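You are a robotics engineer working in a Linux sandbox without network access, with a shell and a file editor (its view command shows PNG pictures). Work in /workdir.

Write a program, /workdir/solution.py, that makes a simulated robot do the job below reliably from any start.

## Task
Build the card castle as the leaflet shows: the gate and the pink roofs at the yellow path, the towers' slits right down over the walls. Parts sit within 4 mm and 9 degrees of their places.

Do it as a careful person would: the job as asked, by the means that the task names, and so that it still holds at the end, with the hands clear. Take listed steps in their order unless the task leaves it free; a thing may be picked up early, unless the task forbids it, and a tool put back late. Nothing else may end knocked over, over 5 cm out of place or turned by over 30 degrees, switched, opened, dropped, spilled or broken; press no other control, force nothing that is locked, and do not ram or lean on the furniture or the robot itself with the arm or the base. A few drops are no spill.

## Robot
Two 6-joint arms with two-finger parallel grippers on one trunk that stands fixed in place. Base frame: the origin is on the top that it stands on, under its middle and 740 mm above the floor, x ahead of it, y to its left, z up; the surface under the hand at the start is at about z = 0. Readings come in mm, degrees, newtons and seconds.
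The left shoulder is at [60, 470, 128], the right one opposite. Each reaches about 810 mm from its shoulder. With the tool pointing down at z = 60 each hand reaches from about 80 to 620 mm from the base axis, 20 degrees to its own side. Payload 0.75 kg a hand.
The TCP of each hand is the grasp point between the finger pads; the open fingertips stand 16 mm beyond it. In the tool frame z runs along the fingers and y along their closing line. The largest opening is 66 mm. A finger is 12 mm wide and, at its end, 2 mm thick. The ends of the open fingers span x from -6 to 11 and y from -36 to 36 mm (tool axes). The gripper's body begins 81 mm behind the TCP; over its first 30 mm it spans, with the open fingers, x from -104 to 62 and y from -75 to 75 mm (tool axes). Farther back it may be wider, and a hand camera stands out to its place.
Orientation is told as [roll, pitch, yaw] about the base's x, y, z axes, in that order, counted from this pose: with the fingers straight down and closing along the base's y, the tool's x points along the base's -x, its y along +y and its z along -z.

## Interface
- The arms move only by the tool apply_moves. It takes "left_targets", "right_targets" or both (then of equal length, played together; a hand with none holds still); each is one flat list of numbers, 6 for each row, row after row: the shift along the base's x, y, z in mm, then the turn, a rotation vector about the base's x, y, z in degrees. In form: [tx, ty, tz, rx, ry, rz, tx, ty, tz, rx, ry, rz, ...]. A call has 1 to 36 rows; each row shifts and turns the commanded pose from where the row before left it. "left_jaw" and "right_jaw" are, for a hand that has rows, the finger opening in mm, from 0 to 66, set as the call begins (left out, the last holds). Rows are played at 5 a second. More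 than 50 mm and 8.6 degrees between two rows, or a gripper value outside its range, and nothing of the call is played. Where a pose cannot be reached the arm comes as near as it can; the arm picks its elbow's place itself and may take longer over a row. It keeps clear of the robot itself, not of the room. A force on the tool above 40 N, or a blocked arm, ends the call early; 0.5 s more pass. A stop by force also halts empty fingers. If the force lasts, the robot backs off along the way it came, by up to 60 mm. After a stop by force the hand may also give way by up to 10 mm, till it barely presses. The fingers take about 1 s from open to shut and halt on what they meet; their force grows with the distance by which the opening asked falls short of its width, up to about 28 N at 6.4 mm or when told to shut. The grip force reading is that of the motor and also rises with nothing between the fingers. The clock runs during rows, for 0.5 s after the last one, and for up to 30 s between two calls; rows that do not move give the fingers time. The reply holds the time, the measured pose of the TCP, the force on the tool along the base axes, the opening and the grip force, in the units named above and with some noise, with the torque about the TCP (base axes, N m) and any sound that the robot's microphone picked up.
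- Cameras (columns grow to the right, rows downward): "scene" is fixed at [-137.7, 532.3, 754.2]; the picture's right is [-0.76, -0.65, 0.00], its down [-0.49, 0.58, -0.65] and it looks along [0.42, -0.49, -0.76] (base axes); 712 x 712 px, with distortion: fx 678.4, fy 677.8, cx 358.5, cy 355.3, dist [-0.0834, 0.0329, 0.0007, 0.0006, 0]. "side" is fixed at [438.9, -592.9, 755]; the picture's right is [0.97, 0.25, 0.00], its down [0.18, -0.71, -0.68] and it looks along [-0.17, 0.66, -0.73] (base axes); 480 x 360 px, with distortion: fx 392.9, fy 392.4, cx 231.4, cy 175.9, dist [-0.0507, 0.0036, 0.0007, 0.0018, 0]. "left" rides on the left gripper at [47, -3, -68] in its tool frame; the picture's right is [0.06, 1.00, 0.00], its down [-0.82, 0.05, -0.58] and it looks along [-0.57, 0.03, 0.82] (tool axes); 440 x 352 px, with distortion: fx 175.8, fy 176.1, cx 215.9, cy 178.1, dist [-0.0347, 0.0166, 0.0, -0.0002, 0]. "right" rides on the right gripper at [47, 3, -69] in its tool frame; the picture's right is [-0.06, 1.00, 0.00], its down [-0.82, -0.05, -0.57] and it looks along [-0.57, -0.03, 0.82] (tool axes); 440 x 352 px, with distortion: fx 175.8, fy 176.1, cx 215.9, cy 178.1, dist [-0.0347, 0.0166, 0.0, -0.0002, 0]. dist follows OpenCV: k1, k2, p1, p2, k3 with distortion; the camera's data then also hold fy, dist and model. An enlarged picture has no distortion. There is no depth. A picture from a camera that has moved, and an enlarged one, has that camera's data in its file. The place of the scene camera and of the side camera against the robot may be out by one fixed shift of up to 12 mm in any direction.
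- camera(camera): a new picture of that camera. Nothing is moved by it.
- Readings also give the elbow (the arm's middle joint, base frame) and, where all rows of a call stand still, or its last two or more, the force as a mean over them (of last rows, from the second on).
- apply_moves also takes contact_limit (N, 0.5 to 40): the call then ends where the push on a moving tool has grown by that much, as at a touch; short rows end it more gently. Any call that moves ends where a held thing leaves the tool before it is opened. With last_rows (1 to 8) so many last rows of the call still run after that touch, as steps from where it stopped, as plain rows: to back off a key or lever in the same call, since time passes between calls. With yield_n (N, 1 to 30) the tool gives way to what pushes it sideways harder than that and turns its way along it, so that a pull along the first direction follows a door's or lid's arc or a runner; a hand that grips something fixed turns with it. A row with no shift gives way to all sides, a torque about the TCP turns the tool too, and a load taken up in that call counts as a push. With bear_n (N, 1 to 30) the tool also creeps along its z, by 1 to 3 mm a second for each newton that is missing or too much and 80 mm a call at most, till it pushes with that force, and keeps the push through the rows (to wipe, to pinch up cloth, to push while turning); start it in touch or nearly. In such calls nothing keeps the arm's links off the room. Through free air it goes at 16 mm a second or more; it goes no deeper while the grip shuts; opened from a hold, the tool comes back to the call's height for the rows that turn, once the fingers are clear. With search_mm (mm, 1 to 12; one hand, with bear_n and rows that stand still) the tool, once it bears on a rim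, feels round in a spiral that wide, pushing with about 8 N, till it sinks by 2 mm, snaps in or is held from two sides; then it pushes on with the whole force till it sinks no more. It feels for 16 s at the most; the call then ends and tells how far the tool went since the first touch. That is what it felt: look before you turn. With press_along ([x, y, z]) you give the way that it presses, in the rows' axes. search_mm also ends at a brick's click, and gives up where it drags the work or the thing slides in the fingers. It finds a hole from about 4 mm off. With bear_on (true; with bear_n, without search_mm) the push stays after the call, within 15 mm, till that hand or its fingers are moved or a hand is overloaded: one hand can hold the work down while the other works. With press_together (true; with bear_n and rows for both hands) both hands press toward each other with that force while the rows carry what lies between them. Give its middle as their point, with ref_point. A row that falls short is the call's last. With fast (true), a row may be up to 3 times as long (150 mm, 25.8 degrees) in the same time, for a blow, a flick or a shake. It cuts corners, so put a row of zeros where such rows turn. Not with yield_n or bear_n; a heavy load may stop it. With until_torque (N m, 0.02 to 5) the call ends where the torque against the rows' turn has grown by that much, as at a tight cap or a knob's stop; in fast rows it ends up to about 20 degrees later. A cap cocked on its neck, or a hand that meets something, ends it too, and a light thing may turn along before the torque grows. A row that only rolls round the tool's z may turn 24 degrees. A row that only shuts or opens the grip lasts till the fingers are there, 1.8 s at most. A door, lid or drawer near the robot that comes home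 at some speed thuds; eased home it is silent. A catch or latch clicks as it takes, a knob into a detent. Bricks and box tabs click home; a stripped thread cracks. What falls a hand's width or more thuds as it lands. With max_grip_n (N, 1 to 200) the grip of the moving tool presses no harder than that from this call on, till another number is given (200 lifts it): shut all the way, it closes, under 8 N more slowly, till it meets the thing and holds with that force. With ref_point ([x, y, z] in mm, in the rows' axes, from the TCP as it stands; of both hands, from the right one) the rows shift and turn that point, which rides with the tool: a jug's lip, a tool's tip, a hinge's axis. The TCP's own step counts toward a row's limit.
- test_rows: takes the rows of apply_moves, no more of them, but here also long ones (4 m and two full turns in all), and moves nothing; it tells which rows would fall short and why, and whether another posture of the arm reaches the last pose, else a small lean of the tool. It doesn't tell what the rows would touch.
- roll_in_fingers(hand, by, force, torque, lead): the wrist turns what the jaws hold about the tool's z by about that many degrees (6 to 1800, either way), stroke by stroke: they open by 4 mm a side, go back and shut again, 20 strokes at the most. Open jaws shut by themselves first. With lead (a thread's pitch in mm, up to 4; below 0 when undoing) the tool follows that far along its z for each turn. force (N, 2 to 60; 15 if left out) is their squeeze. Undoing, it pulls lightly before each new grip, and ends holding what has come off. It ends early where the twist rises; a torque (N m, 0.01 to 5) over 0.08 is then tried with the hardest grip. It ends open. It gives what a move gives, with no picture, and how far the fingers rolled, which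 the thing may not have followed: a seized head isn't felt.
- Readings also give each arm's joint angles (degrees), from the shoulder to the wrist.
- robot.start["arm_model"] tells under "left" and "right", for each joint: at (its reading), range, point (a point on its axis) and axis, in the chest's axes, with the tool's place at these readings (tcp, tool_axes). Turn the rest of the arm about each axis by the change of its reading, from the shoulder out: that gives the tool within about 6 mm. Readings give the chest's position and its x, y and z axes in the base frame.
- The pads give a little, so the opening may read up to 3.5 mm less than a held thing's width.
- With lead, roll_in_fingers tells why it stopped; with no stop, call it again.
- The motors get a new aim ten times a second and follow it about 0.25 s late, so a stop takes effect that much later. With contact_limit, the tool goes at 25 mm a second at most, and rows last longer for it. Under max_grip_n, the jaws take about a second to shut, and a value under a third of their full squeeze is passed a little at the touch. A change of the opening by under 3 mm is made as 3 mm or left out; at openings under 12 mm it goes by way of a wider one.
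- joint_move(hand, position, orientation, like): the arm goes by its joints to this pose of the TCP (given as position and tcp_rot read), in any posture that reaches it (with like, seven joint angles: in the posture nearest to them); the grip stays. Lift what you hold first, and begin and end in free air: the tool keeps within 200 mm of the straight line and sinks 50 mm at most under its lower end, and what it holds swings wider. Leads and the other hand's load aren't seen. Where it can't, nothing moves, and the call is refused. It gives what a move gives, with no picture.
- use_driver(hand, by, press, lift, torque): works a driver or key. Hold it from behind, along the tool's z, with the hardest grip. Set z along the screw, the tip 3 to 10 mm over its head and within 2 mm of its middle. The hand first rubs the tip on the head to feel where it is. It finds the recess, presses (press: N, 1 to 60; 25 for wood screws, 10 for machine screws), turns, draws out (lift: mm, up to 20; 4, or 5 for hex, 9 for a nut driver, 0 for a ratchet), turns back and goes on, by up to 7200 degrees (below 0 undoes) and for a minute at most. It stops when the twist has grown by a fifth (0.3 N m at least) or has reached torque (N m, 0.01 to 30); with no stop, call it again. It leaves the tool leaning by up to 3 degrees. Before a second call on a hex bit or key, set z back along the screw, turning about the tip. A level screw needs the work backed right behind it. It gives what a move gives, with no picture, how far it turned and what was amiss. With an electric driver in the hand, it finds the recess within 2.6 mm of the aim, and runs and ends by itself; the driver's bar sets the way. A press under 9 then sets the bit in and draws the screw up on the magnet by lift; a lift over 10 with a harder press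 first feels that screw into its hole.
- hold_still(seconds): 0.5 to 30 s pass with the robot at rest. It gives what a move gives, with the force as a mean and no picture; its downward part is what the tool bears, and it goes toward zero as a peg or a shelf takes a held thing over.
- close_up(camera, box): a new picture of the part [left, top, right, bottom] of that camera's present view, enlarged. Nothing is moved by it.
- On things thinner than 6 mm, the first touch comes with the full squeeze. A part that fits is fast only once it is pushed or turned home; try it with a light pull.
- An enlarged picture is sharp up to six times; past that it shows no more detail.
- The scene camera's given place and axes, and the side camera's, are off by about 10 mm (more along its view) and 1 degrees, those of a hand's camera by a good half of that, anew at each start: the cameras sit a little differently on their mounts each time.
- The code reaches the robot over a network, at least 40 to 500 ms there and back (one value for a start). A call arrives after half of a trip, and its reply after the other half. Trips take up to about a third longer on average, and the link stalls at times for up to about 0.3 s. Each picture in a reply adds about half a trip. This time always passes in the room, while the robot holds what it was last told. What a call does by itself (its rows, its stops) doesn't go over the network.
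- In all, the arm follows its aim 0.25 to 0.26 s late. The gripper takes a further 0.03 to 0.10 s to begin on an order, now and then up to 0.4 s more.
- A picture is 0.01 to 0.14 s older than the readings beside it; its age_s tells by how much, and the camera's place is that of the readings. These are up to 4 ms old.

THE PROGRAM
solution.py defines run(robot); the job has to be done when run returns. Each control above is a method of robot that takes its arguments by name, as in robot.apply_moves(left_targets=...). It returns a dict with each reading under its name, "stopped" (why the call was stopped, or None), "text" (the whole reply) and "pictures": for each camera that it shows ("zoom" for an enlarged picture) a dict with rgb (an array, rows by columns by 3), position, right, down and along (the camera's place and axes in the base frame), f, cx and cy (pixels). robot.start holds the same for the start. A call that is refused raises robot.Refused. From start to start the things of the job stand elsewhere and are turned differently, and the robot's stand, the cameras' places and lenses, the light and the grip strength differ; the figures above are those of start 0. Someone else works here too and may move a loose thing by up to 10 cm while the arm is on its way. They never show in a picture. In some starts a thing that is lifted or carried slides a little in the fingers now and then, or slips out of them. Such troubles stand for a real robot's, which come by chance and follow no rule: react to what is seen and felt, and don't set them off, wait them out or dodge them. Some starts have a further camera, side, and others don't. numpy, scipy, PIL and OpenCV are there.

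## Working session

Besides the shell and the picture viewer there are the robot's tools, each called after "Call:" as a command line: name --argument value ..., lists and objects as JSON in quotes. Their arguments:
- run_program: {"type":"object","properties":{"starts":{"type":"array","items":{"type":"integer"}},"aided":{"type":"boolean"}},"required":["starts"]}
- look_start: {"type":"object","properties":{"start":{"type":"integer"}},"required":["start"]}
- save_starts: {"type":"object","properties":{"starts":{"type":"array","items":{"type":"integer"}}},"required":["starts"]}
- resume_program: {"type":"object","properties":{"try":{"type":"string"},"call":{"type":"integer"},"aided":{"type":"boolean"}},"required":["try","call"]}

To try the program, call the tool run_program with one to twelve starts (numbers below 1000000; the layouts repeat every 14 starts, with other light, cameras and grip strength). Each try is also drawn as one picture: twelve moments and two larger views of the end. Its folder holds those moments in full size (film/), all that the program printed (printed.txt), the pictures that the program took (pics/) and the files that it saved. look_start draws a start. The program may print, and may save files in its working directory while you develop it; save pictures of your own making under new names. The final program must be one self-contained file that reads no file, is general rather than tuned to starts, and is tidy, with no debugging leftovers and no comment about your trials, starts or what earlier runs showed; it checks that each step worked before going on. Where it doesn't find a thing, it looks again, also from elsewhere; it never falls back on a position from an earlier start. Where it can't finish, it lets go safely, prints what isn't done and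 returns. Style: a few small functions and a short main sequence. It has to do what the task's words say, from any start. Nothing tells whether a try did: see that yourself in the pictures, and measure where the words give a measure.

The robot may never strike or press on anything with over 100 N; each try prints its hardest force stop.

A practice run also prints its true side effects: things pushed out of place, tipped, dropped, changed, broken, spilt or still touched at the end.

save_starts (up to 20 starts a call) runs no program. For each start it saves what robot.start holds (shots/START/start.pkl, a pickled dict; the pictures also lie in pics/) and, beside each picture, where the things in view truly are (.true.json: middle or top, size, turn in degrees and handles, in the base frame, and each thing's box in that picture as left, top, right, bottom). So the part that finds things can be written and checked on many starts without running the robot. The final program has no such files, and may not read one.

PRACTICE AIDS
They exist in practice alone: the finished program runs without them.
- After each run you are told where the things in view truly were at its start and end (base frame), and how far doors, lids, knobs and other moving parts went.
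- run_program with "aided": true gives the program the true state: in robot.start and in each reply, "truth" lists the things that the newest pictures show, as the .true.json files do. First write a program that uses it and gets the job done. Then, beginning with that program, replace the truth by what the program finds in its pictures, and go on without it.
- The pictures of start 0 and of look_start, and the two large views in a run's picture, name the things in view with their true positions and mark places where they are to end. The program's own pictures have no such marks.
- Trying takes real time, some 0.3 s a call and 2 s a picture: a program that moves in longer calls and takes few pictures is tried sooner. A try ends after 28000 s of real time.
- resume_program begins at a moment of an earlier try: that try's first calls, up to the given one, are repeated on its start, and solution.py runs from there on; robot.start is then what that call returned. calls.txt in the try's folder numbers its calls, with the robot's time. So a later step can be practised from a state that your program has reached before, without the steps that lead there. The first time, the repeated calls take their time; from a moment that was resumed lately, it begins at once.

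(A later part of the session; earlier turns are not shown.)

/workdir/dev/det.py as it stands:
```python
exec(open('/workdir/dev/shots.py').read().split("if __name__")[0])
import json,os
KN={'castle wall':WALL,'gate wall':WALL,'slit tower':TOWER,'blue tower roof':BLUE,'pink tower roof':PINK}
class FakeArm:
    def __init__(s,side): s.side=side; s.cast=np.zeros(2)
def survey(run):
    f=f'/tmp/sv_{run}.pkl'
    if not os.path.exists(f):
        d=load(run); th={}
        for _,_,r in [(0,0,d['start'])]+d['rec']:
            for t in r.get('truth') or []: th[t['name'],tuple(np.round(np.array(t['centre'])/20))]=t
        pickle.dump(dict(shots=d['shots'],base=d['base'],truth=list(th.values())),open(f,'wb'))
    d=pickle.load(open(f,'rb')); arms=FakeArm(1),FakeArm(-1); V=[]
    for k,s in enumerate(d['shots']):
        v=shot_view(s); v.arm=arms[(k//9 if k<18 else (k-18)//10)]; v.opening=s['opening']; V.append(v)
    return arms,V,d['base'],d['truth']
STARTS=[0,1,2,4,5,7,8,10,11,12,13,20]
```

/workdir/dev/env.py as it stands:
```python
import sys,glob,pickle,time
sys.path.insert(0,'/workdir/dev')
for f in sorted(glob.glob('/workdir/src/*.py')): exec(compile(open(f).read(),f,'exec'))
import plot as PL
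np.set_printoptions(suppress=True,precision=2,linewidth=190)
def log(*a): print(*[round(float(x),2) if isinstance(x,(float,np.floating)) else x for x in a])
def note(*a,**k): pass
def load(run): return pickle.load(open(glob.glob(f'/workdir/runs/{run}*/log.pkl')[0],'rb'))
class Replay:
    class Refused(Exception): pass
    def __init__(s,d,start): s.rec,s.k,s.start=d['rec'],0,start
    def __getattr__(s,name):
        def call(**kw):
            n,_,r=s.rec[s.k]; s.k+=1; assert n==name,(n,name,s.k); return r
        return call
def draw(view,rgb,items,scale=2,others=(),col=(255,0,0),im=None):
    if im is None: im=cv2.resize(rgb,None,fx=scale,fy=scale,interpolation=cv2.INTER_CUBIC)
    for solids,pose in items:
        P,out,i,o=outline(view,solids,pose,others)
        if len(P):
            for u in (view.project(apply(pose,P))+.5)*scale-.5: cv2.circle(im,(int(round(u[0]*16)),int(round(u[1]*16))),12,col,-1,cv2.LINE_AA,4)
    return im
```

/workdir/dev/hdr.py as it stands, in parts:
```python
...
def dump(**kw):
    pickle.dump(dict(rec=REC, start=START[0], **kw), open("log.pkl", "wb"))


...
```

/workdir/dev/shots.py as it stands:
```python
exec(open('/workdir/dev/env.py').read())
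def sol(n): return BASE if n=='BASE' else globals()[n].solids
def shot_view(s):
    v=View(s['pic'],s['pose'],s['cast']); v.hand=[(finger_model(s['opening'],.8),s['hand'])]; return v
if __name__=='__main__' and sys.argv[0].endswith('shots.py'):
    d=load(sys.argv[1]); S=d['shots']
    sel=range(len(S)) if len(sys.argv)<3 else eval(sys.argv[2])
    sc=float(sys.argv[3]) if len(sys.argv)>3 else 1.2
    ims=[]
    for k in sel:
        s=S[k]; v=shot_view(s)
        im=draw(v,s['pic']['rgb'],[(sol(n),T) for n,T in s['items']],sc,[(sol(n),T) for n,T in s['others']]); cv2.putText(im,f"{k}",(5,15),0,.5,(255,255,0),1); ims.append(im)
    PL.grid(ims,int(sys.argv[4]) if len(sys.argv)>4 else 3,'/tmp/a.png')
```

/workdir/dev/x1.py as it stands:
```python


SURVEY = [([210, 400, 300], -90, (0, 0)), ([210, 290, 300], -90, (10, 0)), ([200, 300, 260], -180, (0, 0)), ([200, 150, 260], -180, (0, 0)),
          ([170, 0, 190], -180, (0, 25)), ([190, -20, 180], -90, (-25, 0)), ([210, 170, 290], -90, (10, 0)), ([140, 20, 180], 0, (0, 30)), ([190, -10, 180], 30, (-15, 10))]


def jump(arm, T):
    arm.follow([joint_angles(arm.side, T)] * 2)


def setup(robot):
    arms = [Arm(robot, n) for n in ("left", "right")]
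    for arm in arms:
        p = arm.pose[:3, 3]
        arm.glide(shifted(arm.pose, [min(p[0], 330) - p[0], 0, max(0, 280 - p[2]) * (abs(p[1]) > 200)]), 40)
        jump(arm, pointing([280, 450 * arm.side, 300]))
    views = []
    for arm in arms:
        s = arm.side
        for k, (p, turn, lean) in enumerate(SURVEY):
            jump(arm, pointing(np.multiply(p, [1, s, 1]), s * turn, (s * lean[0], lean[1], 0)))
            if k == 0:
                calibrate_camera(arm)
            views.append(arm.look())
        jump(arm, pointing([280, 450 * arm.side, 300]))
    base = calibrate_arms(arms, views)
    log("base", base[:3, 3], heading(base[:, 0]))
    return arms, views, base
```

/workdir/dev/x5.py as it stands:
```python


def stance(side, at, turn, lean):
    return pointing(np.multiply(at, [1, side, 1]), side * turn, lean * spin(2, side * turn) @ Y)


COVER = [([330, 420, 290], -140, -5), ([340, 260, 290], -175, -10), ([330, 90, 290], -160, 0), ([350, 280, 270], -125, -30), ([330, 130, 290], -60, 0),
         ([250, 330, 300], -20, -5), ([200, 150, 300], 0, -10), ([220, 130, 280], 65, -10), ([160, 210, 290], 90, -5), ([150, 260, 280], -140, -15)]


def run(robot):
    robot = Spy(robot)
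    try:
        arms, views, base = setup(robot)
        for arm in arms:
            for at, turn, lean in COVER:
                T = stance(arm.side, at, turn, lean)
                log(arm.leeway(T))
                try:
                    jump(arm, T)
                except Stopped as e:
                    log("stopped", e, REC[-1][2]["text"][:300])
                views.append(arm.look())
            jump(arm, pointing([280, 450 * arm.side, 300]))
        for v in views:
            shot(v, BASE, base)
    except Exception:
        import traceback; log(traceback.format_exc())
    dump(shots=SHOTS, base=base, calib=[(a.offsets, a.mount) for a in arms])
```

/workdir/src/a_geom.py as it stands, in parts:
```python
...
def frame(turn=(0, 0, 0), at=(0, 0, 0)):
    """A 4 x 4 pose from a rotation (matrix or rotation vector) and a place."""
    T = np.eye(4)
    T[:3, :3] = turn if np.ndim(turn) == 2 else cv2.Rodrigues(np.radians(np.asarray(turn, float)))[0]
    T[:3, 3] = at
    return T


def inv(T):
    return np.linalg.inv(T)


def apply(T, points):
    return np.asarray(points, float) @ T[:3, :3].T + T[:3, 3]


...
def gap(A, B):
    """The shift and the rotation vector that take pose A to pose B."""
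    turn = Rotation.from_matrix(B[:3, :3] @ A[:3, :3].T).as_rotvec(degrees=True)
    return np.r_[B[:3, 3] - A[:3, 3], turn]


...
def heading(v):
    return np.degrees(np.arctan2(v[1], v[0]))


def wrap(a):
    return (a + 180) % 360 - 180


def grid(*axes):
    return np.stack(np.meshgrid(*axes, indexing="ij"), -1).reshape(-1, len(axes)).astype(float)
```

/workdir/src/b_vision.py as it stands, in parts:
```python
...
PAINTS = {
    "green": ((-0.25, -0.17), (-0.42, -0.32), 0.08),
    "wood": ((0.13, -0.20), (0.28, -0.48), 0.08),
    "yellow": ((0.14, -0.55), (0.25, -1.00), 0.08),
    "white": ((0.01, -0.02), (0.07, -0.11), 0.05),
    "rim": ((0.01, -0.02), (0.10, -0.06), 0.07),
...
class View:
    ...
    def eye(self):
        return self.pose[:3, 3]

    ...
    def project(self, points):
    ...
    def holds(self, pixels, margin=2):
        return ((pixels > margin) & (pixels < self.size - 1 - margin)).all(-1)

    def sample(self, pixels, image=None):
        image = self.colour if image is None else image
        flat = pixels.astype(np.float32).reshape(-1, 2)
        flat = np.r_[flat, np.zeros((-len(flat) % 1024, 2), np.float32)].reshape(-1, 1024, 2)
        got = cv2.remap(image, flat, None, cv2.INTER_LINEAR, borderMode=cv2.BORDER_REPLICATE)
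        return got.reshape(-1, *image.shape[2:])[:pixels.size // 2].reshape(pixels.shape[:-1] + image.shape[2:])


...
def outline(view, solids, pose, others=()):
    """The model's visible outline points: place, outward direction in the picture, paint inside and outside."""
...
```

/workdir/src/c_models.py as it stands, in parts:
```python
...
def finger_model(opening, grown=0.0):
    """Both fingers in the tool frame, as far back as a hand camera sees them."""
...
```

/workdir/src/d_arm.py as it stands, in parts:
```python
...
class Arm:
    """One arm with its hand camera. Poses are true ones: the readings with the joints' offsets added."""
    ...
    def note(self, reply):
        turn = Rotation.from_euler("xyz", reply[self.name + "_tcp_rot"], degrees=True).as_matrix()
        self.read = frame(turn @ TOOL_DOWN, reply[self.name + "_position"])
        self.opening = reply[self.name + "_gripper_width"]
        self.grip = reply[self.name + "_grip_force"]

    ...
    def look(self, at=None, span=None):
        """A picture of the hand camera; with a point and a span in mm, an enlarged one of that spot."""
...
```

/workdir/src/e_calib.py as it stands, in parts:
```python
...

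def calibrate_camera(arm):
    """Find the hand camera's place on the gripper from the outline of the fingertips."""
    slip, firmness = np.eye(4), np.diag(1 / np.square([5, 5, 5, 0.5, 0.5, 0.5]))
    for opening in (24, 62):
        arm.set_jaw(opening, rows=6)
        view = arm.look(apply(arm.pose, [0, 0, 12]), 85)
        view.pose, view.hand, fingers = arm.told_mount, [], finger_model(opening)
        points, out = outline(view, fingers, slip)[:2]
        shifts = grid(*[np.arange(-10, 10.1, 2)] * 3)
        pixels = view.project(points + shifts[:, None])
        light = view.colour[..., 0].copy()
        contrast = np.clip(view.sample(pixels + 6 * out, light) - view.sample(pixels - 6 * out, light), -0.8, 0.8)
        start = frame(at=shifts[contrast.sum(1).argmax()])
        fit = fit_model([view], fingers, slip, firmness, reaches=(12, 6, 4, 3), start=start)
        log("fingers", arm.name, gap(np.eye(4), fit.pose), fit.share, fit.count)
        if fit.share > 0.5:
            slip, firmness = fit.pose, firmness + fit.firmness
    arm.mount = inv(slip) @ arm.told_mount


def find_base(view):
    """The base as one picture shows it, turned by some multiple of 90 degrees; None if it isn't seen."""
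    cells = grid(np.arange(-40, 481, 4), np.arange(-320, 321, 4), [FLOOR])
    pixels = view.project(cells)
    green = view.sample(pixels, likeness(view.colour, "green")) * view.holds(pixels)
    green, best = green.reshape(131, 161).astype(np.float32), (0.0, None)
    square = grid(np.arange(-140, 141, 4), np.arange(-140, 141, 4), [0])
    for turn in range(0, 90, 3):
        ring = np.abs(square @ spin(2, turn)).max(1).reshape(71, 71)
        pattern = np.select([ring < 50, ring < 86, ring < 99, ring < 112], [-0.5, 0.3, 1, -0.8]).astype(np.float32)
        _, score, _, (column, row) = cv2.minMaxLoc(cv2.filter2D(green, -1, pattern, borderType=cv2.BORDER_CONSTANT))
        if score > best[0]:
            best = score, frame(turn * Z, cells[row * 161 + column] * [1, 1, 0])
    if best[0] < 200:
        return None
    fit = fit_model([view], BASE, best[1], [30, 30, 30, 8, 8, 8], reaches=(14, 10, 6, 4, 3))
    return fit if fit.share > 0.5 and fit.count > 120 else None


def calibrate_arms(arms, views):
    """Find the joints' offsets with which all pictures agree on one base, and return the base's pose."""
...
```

View /tmp/a.png

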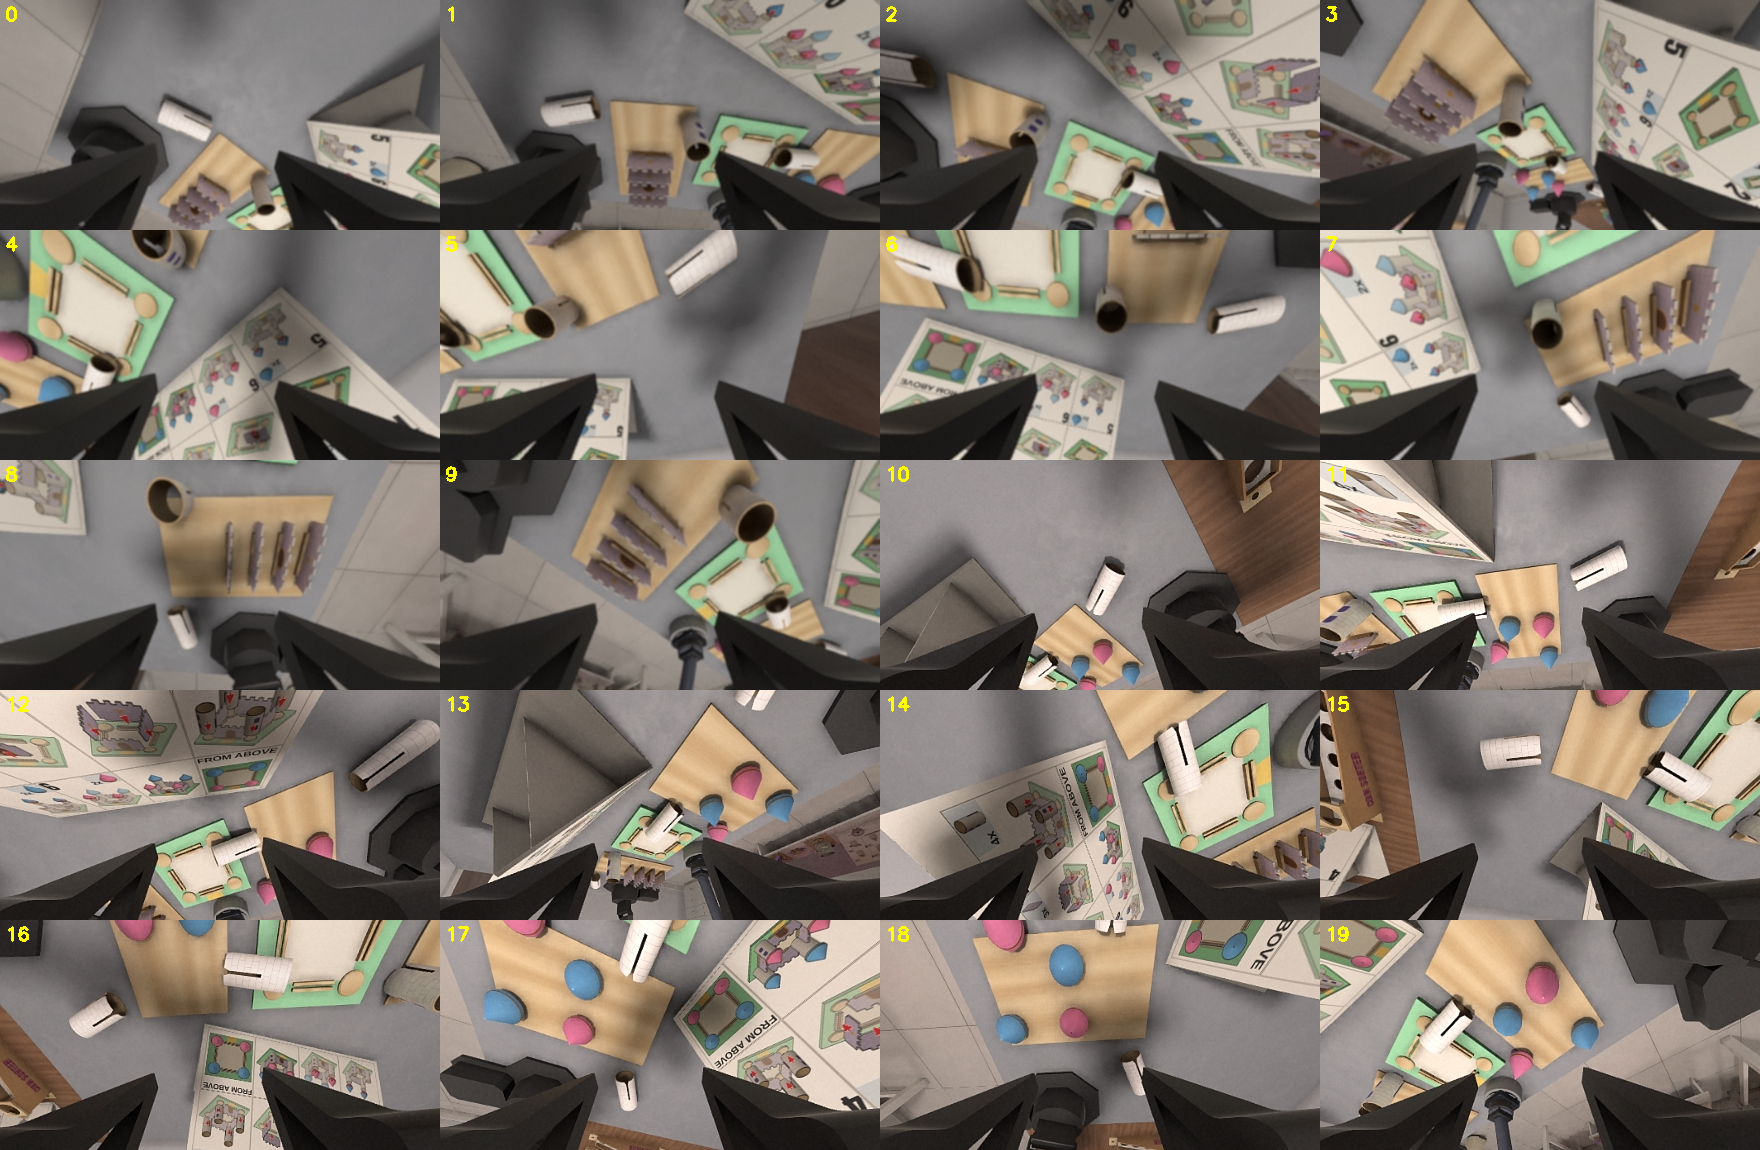

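```bash
cd /workdir; sed -i "s#glob.glob(f'/workdir/runs/{run}\*/log.pkl')\[0\]#(glob.glob(f'/workdir/runs/{run}/log.pkl')+glob.glob(f'/workdir/runs/{run}*/log.pkl'))[0]#" dev/env.py; rm /tmp/sv_*; cat > /tmp/t.py <<'EOF'
exec(open('/workdir/dev/det.py').read())
def mode(C):
    C=C[C[:,0]>4.3]; m=np.median(C[:,1:],0)
    for r in(.15,.1,.06,.04,.04,.04): m=C[np.linalg.norm(C[:,1:]-m,axis=1)<r,1:].mean(0)
    return m
for s in STARTS:
    arms,V,base,T=survey(f'017_start{s}')
    for a in arms:
        W=[v for v in V if v.arm is a]
        m=mode(np.concatenate([v.colour[:150:3,::3].reshape(-1,3) for v in W[:9]]))
        per=np.array([mode(v.colour[:150:3,::3].reshape(-1,3)) for v in W])
        o=[]
        for P in (grid([-92,92],[-40,0,40],[12]),grid([-65,65],[-65,65],[18]),grid([-30,0,30],[-30,0,30],[12])):
            C=[]
            for v in W:
                px=v.project(apply(base,P)); ok=v.holds(px)&(px[:,1]<150); C.append(v.sample(px)[ok])
            C=np.concatenate(C); c=np.median(C,0); o.append(np.r_[c[0],c[1:]-m])
        print(s,a.side,m,np.median(np.abs(per-m),0),*o)
EOF
python3 /tmp/t.py
```

```text
0 1 [ 0.   -0.01] [0. 0.] [ 5.23 -0.27 -0.23] [ 5.22  0.12 -0.27] [ 5.42 -0.   -0.06]
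0 -1 [ 0.01 -0.  ] [0. 0.] [ 5.29 -0.26 -0.23] [ 5.29  0.12 -0.27] [ 5.49 -0.01 -0.05]
1 1 [0.01 0.02] [0. 0.] [ 5.32 -0.28 -0.25] [ 5.32  0.13 -0.27] [ 5.51  0.02 -0.07]
1 -1 [0.04 0.01] [0. 0.] [ 5.31 -0.28 -0.25] [ 5.3   0.14 -0.27] [ 5.52 -0.01 -0.08]
2 1 [0.02 0.04] [0. 0.] [ 5.35 -0.27 -0.24] [ 5.37  0.13 -0.26] [ 5.55 -0.01 -0.07]
2 -1 [0.01 0.03] [0. 0.] [ 5.23 -0.27 -0.24] [ 5.23  0.14 -0.27] [ 5.45  0.03 -0.08]
4 1 [0.01 0.02] [0. 0.] [ 5.3  -0.27 -0.24] [ 5.28  0.13 -0.26] [ 5.49  0.02 -0.08]
4 -1 [-0.07  0.07] [0. 0.] [ 5.35 -0.27 -0.24] [ 5.34  0.13 -0.27] [ 5.56  0.04 -0.07]
5 1 [0.03 0.02] [0. 0.] [ 5.29 -0.28 -0.24] [ 5.26  0.13 -0.26] [ 5.48  0.02 -0.08]
5 -1 [-0.03  0.06] [0. 0.] [ 5.31 -0.28 -0.25] [ 5.3   0.14 -0.27] [ 5.5   0.03 -0.08]
7 1 [ 0.06 -0.04] [0. 0.] [ 5.1  -0.22 -0.23] [ 5.14 -0.01 -0.27] [ 5.46  0.   -0.06]
7 -1 [ 0.05 -0.02] [0. 0.] [ 5.39 -0.25 -0.22] [ 5.39  0.1  -0.26] [ 5.55 -0.04 -0.04]
8 1 [0.   0.03] [0. 0.] [ 5.36 -0.23 -0.2 ] [ 5.34  0.1  -0.25] [ 5.47 -0.01 -0.04]
8 -1 [ 0.03 -0.01] [0. 0.] [ 5.37 -0.25 -0.21] [ 5.37  0.1  -0.26] [ 5.53 -0.01 -0.04]
10 1 [0.03 0.01] [0. 0.] [ 5.1  -0.28 -0.26] [ 5.14  0.13 -0.27] [ 5.36  0.03 -0.09]
10 -1 [ 0.09 -0.03] [0. 0.] [ 4.88  0.   -0.05] [ 5.04  0.03 -0.23] [ 5.28  0.03 -0.09]
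11 1 [-0.01  0.07] [0. 0.] [ 5.24 -0.28 -0.25] [ 5.23  0.14 -0.27] [ 5.44  0.03 -0.09]
11 -1 [-0.03  0.11] [0. 0.] [ 5.33 -0.27 -0.25] [ 5.33  0.13 -0.26] [ 5.56  0.03 -0.1 ]
12 1 [0.02 0.  ] [0. 0.] [ 5.2  -0.27 -0.25] [ 5.19  0.14 -0.27] [ 5.4   0.03 -0.08]
12 -1 [ 0.04 -0.  ] [0. 0.] [ 5.26 -0.28 -0.25] [ 5.24  0.13 -0.27] [ 5.46  0.02 -0.08]
13 1 [0.01 0.05] [0. 0.] [ 5.23 -0.29 -0.25] [ 5.22  0.14 -0.26] [ 5.43  0.04 -0.09]
13 -1 [0.   0.05] [0. 0.] [ 5.21 -0.29 -0.25] [ 5.22  0.14 -0.27] [ 5.43  0.04 -0.09]
20 1 [0.03 0.02] [0. 0.] [ 5.39 -0.2  -0.19] [ 5.37  0.09 -0.25] [ 5.53 -0.01 -0.04]
20 -1 [0.03 0.02] [0. 0.] [ 5.45 -0.18 -0.15] [ 5.42  0.03 -0.25] [ 5.56 -0.03 -0.03]
```

```bash
cd /workdir; python3 - <<'EOF'
import re
p='src/e_calib.py'; s=open(p).read()
s=s.replace('''def find_base(view):''','''def balance_colours(arm, views):
    """Take the cast of light and camera out of the arm's pictures, going by the table's grey."""
    colours = np.concatenate([view.colour[:150:4, ::4].reshape(-1, 3) for view in views])
    tints = colours[colours[:, 0] > 4.3, 1:]
    usual = np.median(tints, axis=0)
    for radius in (0.15, 0.1, 0.06, 0.04, 0.04, 0.04):
        usual = tints[np.linalg.norm(tints - usual, axis=1) < radius].mean(0)
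    arm.cast = np.clip(usual - np.mean(PAINTS["table"][:2], axis=0), -0.16, 0.16)
    for view in views:
        view.colour[..., 1:] -= arm.cast


def find_base(view):''')
open(p,'w').write(s)
EOF
cat > dev/cal.py <<'EOF'
exec(open('/workdir/dev/shots.py').read().split("if __name__")[0])
from multiprocessing import Pool
def one(run):
    d=load(run); R=Replay(d,d['start']); out=[]
    global log
    log=lambda *a: out.append(' '.join(str(x) for x in a))
    exec(open('/workdir/dev/x1.py').read(),globals()); exec(open('/workdir/dev/x5.py').read(),globals())
    R.Refused=Replay.Refused
    arms=[Arm(R,n) for n in('left','right')]; V=[]; k=R.k
    while R.k<len(R.rec):
        n,kw,r=R.rec[R.k]
        if n=='apply_moves':
            a=arms['right_targets' in kw]
            if kw.get(a.name+'_jaw')==24: a.set_jaw=lambda *x,a=a,**k:a.note(R.apply_moves()); calibrate_camera(a)
            else: a.note(R.apply_moves())
        else: V.append(arms[kw['camera']=='right'].look())
    for a in arms: balance_colours(a,[v for v in V if v.arm is a])
    t0=time.time(); base=calibrate_arms(arms,V); th={}
    for _,_,r in [(0,0,d['start'])]+d['rec']:
        for t in r.get('truth') or []: th[t['name'],tuple(np.round(np.array(t['centre'])/20))]=t
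    tb=[t for t in th.values() if t['name']=='castle base'][0]
    S=[dict(pic=v.picture,pose=v.pose,hand=v.hand[0][1],opening=v.arm.opening,cast=v.arm.cast) for v in V]
    pickle.dump(dict(shots=S,base=base,truth=list(th.values())),open(f'/tmp/sv_{run}.pkl','wb'))
    return f"{run} {out[-1][:18]} {base[:2,3]-tb['centre'][:2]} {wrap(heading(base[:,0])-tb['yaw']):.1f} t={time.time()-t0:.0f} "+' '.join(o.split(']')[1][:5] for o in out[:-1])+' bad %d'%sum(float(x)>4 for x in out[-1].split('[')[2].strip(']').split())
if __name__=='__main__':
    with Pool(3) as P:
        for o in P.map(one,[f'017_start{s}' for s in [0,1,2,4,5,7,8,10,11,12,13,20]]): print(o)
EOF
nproc; time OMP_NUM_THREADS=1 python3 dev/cal.py
```

```text
2
017_start0 calibration 38 31  [ 3.35 -0.42] 0.2 t=18  1.0   0.23  0.98  0.99 bad 0
017_start1 calibration 38 32  [-2.93 -0.02] 0.2 t=18  0.96  1.0   0.62  0.04 bad 0
017_start2 calibration 38 31  [3.79 2.21] 0.3 t=17  0.99  1.0   0.84  0.99 bad 0
017_start4 calibration 38 32  [3.75 0.38] 0.3 t=13  1.0   0.98  0.99  1.0  bad 0
017_start5 calibration 38 33  [0.81 1.29] 0.4 t=15  0.99  1.0   0.98  0.96 bad 0
017_start7 calibration 38 33  [-6.99 -0.8 ] 0.1 t=16  0.95  0.97  0.97  0.99 bad 0
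017_start8 calibration 38 33  [0.48 0.26] -0.1 t=12  0.97  1.0   0.81  0.89 bad 0
017_start10 calibration 38 32  [-3.15 -2.74] -1.1 t=10  0.99  0.97  0.87  0.99 bad 0
017_start11 calibration 38 32  [-0.9   0.49] -0.3 t=15  0.99  0.99  0.67  0.04 bad 0
017_start12 calibration 38 32  [-3.25 -0.1 ] -0.4 t=13  0.99  0.97  0.99  0.99 bad 0
017_start13 calibration 38 33  [ 0.41 -3.77] -1.3 t=16  1.0   0.99  0.98  0.99 bad 0
017_start20 calibration 38 27  [-4.9   0.41] 0.2 t=9  0.77  0.98  0.41  0.40 bad 0
real	1m9.888s
user	2m13.946s
sys	0m0.797s
```

```bash
cd /workdir; cat > /tmp/t.py <<'EOF'
exec(open('/workdir/dev/env.py').read())
ims=[]
for s,k in((0,0),(1,1),(11,1),(20,1),(20,0),(2,1)):
    d=load(f'017_start{s}'); Z_=[r['pictures']['zoom']['rgb'] for n,kw,r in d['rec'] if n=='close_up']
    ims+=[z.copy() for z in Z_[2*k:2*k+2]]
PL.grid(ims,4,'/tmp/a.png')
EOF
python3 /tmp/t.py; grep -h fingers runs/017_start{0,1,11,20,2}/log.txt
```

```text
    4 fingers left [-8.85 -0.72  1.32  0.06  0.12  0.1 ] 1.0 165
    5 fingers left [-8.88 -0.69  1.34  0.11  0.08  0.24] 0.23 31
   19 fingers right [ 2.65 -1.32  1.27  0.32  0.33 -0.4 ] 0.99 164
   20 fingers right [ 2.88 -1.29  0.72  0.38  0.39 -0.31] 0.99 130
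    4 fingers left [-7.02  8.49 -4.84  0.06  0.28  0.05] 0.97 143
    5 fingers left [-6.73  8.43 -5.36  0.07  0.37  0.1 ] 1.0 117
   20 fingers right [ 1.72 -1.65 -3.95 -0.2   0.    0.06] 0.62 100
   21 fingers right [ 1.72 -1.66 -3.94 -0.21 -0.02  0.02] 0.04 5
    4 fingers left [ 7.81 -3.21 -1.26  0.33  0.53  0.45] 0.99 161
    6 fingers left [ 7.45 -3.22 -0.12  0.37  0.58  0.52] 0.99 126
   18 fingers right [-0.25  6.53 -1.49  0.02  0.03 -0.04] 0.68 108
   19 fingers right [-0.26  6.53 -1.47  0.02  0.03 -0.05] 0.04 5
    4 fingers left [-2.15  4.54 -4.87 -0.01  0.43  0.09] 0.78 120
    6 fingers left [-1.79  4.43 -5.63 -0.18  0.57 -0.13] 0.98 116
   20 fingers right [ 0.94  4.98 -0.23  0.04  0.03 -0.03] 0.42 68
   21 fingers right [-0.44 -1.8   0.48  0.05  0.03 -0.01] 0.4 53
    4 fingers left [-1.93 -1.12 -1.39 -0.04  0.08  0.24] 0.99 164
    5 fingers left [-2.4  -1.07 -0.27 -0.    0.04  0.29] 1.0 131
   18 fingers right [-2.64  2.02  7.53 -0.03 -0.13  0.01] 0.85 142
   19 fingers right [-3.19  1.85  8.95  0.18 -0.13 -0.02] 0.99 141
```

View /tmp/a.png

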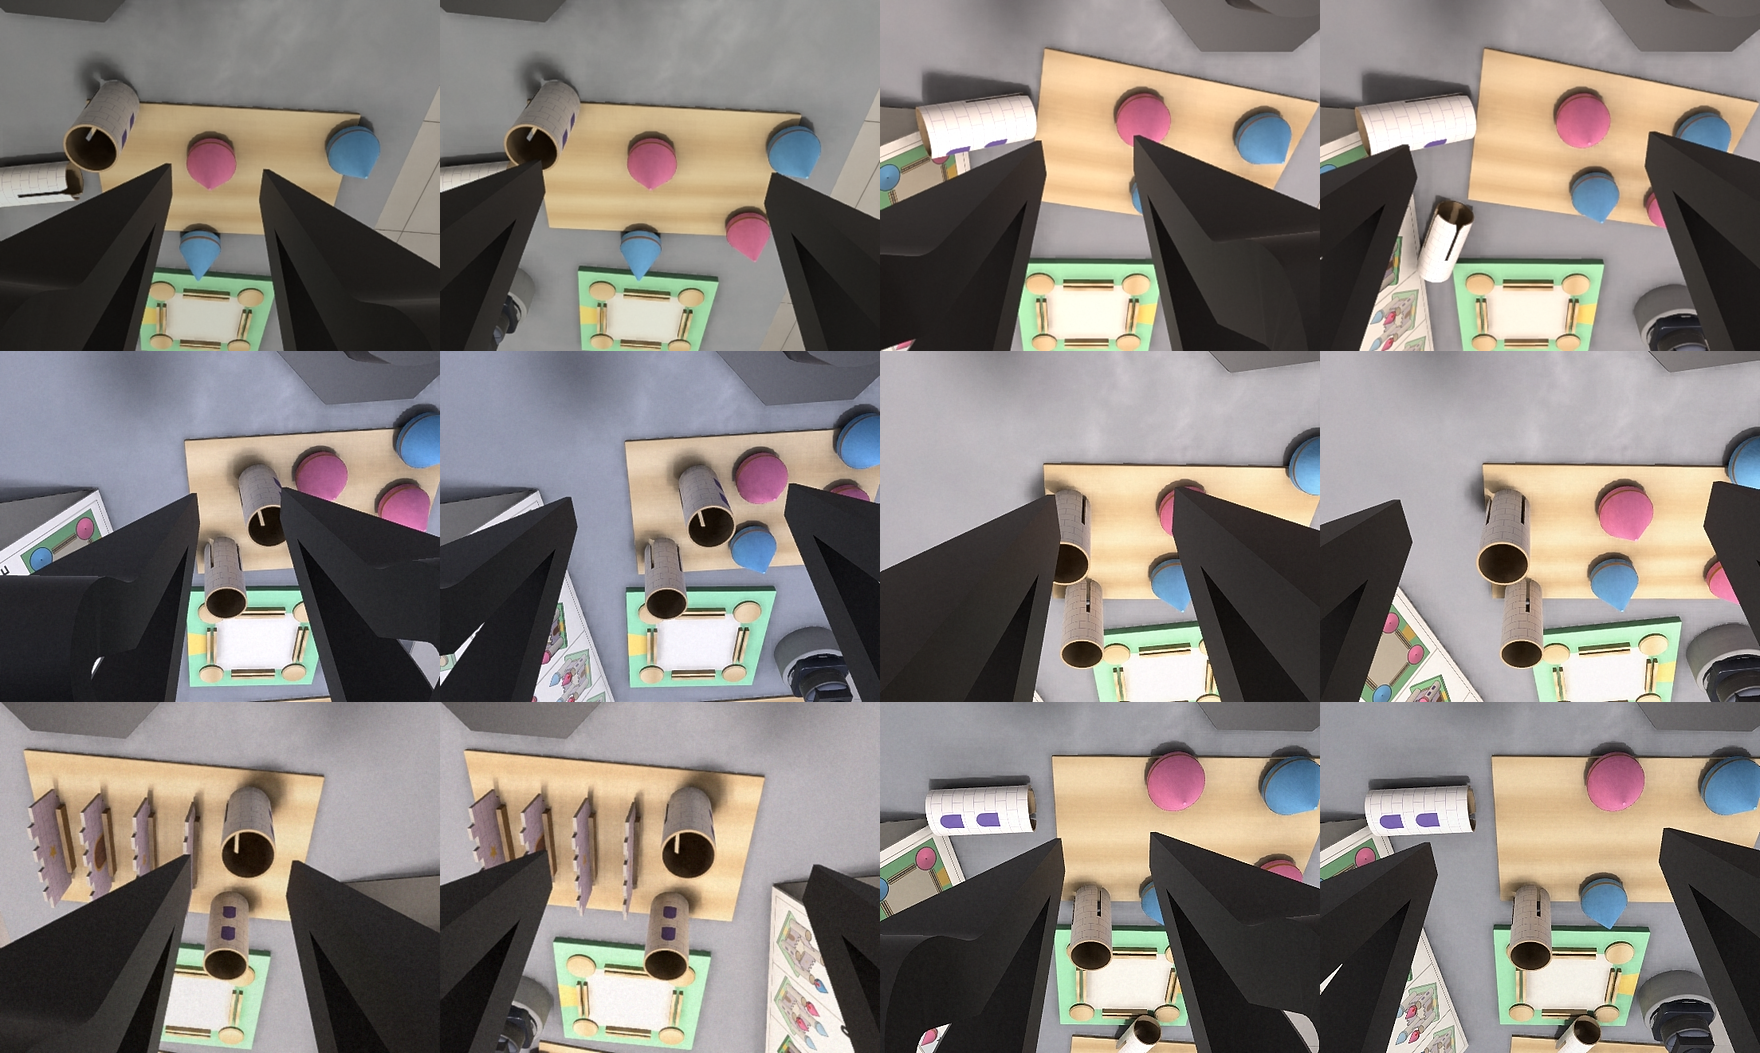

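```bash
cd /workdir; cat > dev/fc.py <<'EOF'
exec(open('/workdir/dev/env.py').read())
ims=[]
_fit=fit_model
def fit_model(views,solids,*a,**k):
    f=_fit(views,solids,*a,**k); v=views[0]
    im=draw(v,v.picture['rgb'],[(solids,k.get('start',a[0]))],1,col=(0,255,0)); ims.append(draw(v,None,[(solids,f.pose)],1,im=im)); return f
cases=eval(sys.argv[1])
for s,side in cases:
    d=load(f'017_start{s}'); R=Replay(d,d['start']); arms=[Arm(R,n) for n in('left','right')]; a=arms[side]
    R.k=[k for k,(n,kw,r) in enumerate(d['rec']) if kw.get(a.name+'_jaw')==24][0]
    a.set_jaw=lambda *x,a=a,**k:a.note(R.apply_moves()); print(s,end=' '); calibrate_camera(a)
PL.grid(ims,4,'/tmp/a.png')
EOF
python3 dev/fc.py "[(0,0),(1,1),(11,1),(20,1)]"
```

```text
0 fingers left [-8.85 -0.72  1.32  0.06  0.12  0.1 ] 1.0 165
fingers left [-8.88 -0.69  1.34  0.11  0.08  0.24] 0.23 31
1 fingers right [ 1.72 -1.65 -3.95 -0.2   0.    0.06] 0.62 100
fingers right [ 1.72 -1.66 -3.94 -0.21 -0.02  0.02] 0.04 5
11 fingers right [-0.25  6.53 -1.49  0.02  0.03 -0.04] 0.68 108
fingers right [-0.26  6.53 -1.47  0.02  0.03 -0.05] 0.04 5
20 fingers right [ 0.94  4.98 -0.23  0.04  0.03 -0.03] 0.42 68
fingers right [-0.44 -1.8   0.48  0.05  0.03 -0.01] 0.4 53
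```

View /tmp/a.png

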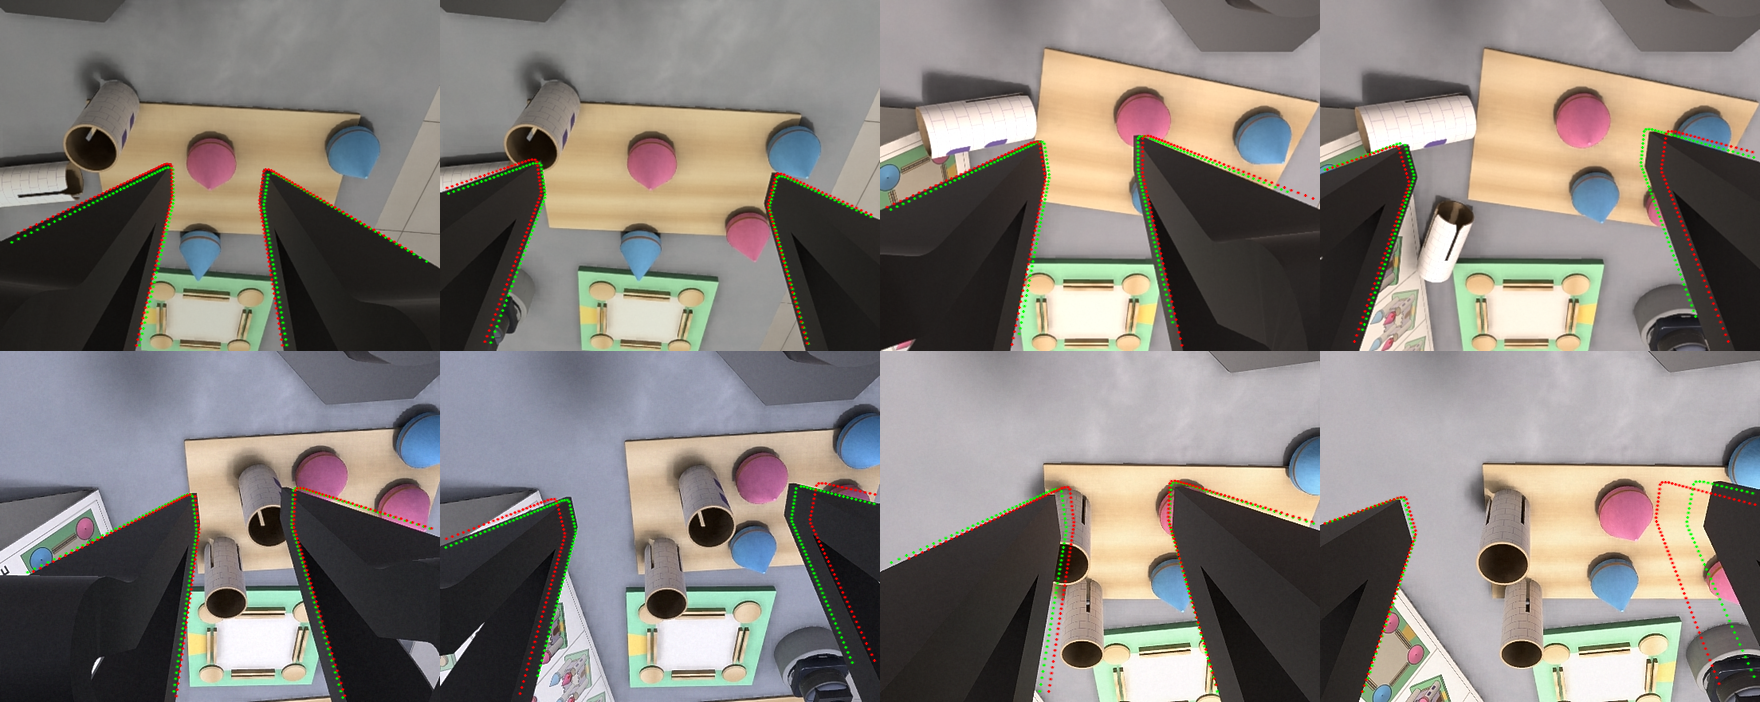

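```bash
cd /workdir; python3 - <<'EOF'
p='src/e_calib.py'; s=open(p).read()
a=s.index('def calibrate_camera'); b=s.index('def balance_colours')
s=s[:a]+'''def calibrate_camera(arm):
    """Find the hand camera's place on the gripper from the outline of the fingertips; whether they were seen."""
    view, fingers = arm.look(apply(arm.pose, [0, 0, 12]), 110), finger_model(arm.opening)
    view.pose, view.hand = arm.told_mount, []
    view.colour[..., 1:] = 0
    light = view.colour[..., 0].copy()
    points, out = outline(view, fingers, np.eye(4))[:2]
    shifts = grid(*[np.arange(-18, 18.1, 1.5)] * 3)
    pixels = view.project(points + shifts[:, None])
    contrast = np.clip(view.sample(pixels + 5 * out, light) - view.sample(pixels - 5 * out, light), -0.6, 0.6)
    fit = max((fit_model([view], fingers, np.eye(4), [5, 5, 5, 0.5, 0.5, 0.5], reaches=(10, 6, 4, 3),
                         start=frame(at=shift)) for shift in shifts[np.argsort(-contrast.sum(1))[:6]]),
              key=lambda fit: fit.count)
    log("fingers", arm.name, gap(np.eye(4), fit.pose), fit.share, fit.count)
    if fit.share > 0.75:
        arm.mount = inv(fit.pose) @ arm.told_mount
    return fit.share > 0.75


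'''+s[b:]
open(p,'w').write(s)
EOF
cat > dev/fc.py <<'EOF'
exec(open('/workdir/dev/env.py').read())
for s in [0,1,2,4,5,7,8,10,11,12,13,20]:
  d=load(f'017_start{s}')
  for side in (0,1):
    R=Replay(d,d['start']); arms=[Arm(R,n) for n in('left','right')]; a=arms[side]
    R.k=[k for k,(n,kw,r) in enumerate(d['rec']) if kw.get(a.name+'_jaw')==24][0]
    o=[]; log=lambda *x:o.append(f"{x[2]} {x[3]:.2f}")
    for _ in (0,1): a.note(R.apply_moves()); calibrate_camera(a)
    print(s,side,*o)
EOF
time python3 dev/fc.py
```

```text
0 0 [-10.32  -0.68   4.22   0.1    0.14   0.11] 1.00 [-10.25  -0.65   4.17   0.14   0.05   0.07] 0.94
0 1 [ 3.02 -1.29  0.38  0.32  0.34 -0.4 ] 0.97 [ 3.19 -1.3   0.09  0.28  0.24 -0.33] 0.98
1 0 [-6.41  8.35 -5.95  0.05  0.29  0.04] 0.95 [-6.51  8.41 -5.62  0.07  0.19  0.08] 0.99
1 1 [-1.88 -3.03  4.31 -0.35  0.17  0.14] 0.75 [-2.21 -3.12  5.18 -0.3   0.1   0.22] 0.99
2 0 [-2.5  -1.09 -0.17 -0.02  0.07  0.26] 0.99 [-2.72 -1.02  0.41  0.08  0.05  0.34] 1.00
2 1 [-2.66  1.73  7.85 -0.01 -0.13 -0.28] 0.99 [-2.88  1.7   8.41 -0.04 -0.12 -0.24] 1.00
4 0 [ 3.23 -1.57 -4.61 -0.08  0.12  0.35] 1.00 [ 2.97 -1.5  -3.92 -0.03  0.06  0.32] 0.98
4 1 [ 3.03  3.01  0.74 -0.92 -0.11  0.4 ] 0.99 [ 3.05  3.01  0.68 -0.92 -0.04  0.42] 1.00
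5 0 [ 5.19  0.55  2.85  0.06 -0.16  0.2 ] 0.98 [ 5.39  0.55  2.31  0.04 -0.07  0.15] 0.99
5 1 [ 0.84  1.61 -8.5  -0.09  0.12 -0.11] 0.99 [ 0.6   1.58 -7.89 -0.17  0.06 -0.08] 0.96
7 0 [ 4.39 -2.62 -5.57  0.03  0.13  0.57] 0.99 [ 4.64 -2.61 -6.02  0.07  0.11  0.57] 0.98
7 1 [ 2.93  2.62 -2.97 -0.27  0.82  0.04] 0.98 [ 3.06  2.61 -2.76 -0.21  0.48  0.1 ] 0.98
8 0 [-1.96 -2.38  4.02 -0.08  0.65  0.13] 0.96 [-2.17 -2.34  4.77 -0.01  0.49  0.02] 1.00
8 1 [ 5.92 -1.84 -4.52  0.01 -0.07 -0.22] 0.89 [ 6.02 -1.83 -4.78  0.04 -0.04 -0.11] 0.90
10 0 [-3.83  4.03 -2.63 -0.39 -0.34  0.44] 0.97 [-3.69  4.09 -2.9  -0.28 -0.23  0.49] 0.95
10 1 [ 5.68  2.19 -0.28 -0.1  -0.1  -0.6 ] 0.98 [ 5.63  2.2  -0.17 -0.16 -0.06 -0.6 ] 0.99
11 0 [ 7.01 -3.21  0.94  0.37  0.56  0.47] 1.00 [ 7.09 -3.24  0.94  0.3   0.42  0.47] 0.97
11 1 [-7.21  5.42 14.77  0.01  0.03 -0.2 ] 0.98 [-7.36  5.4  15.22  0.02 -0.   -0.07] 1.00
12 0 [ 0.77  0.9  -5.67  0.14 -0.05  0.14] 0.99 [ 0.28  1.   -4.55  0.25 -0.09  0.16] 0.98
12 1 [-4.35 -5.13  5.68 -0.2   0.1  -0.06] 0.99 [-4.01 -5.1   5.01 -0.18  0.07  0.  ] 0.98
13 0 [ 2.49  1.18 -8.53  0.3   0.25  0.09] 0.99 [ 2.57  1.19 -8.61  0.34  0.11  0.18] 0.96
13 1 [ 5.6   5.76 -1.03 -0.44  0.48 -0.24] 0.97 [ 5.33  5.81 -0.21 -0.42  0.3  -0.18] 0.98
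20 0 [-1.77  4.48 -5.62 -0.01  0.46  0.09] 0.81 [-1.46  4.5  -6.11 -0.03  0.25 -0.06] 0.96
20 1 [ 3.95  4.21 -9.41 -0.18  0.05  0.4 ] 0.68 [  6.37   3.5  -15.64  -0.01   0.06  -0.05] 1.00
real	0m31.643s
user	0m29.195s
sys	0m4.080s
```

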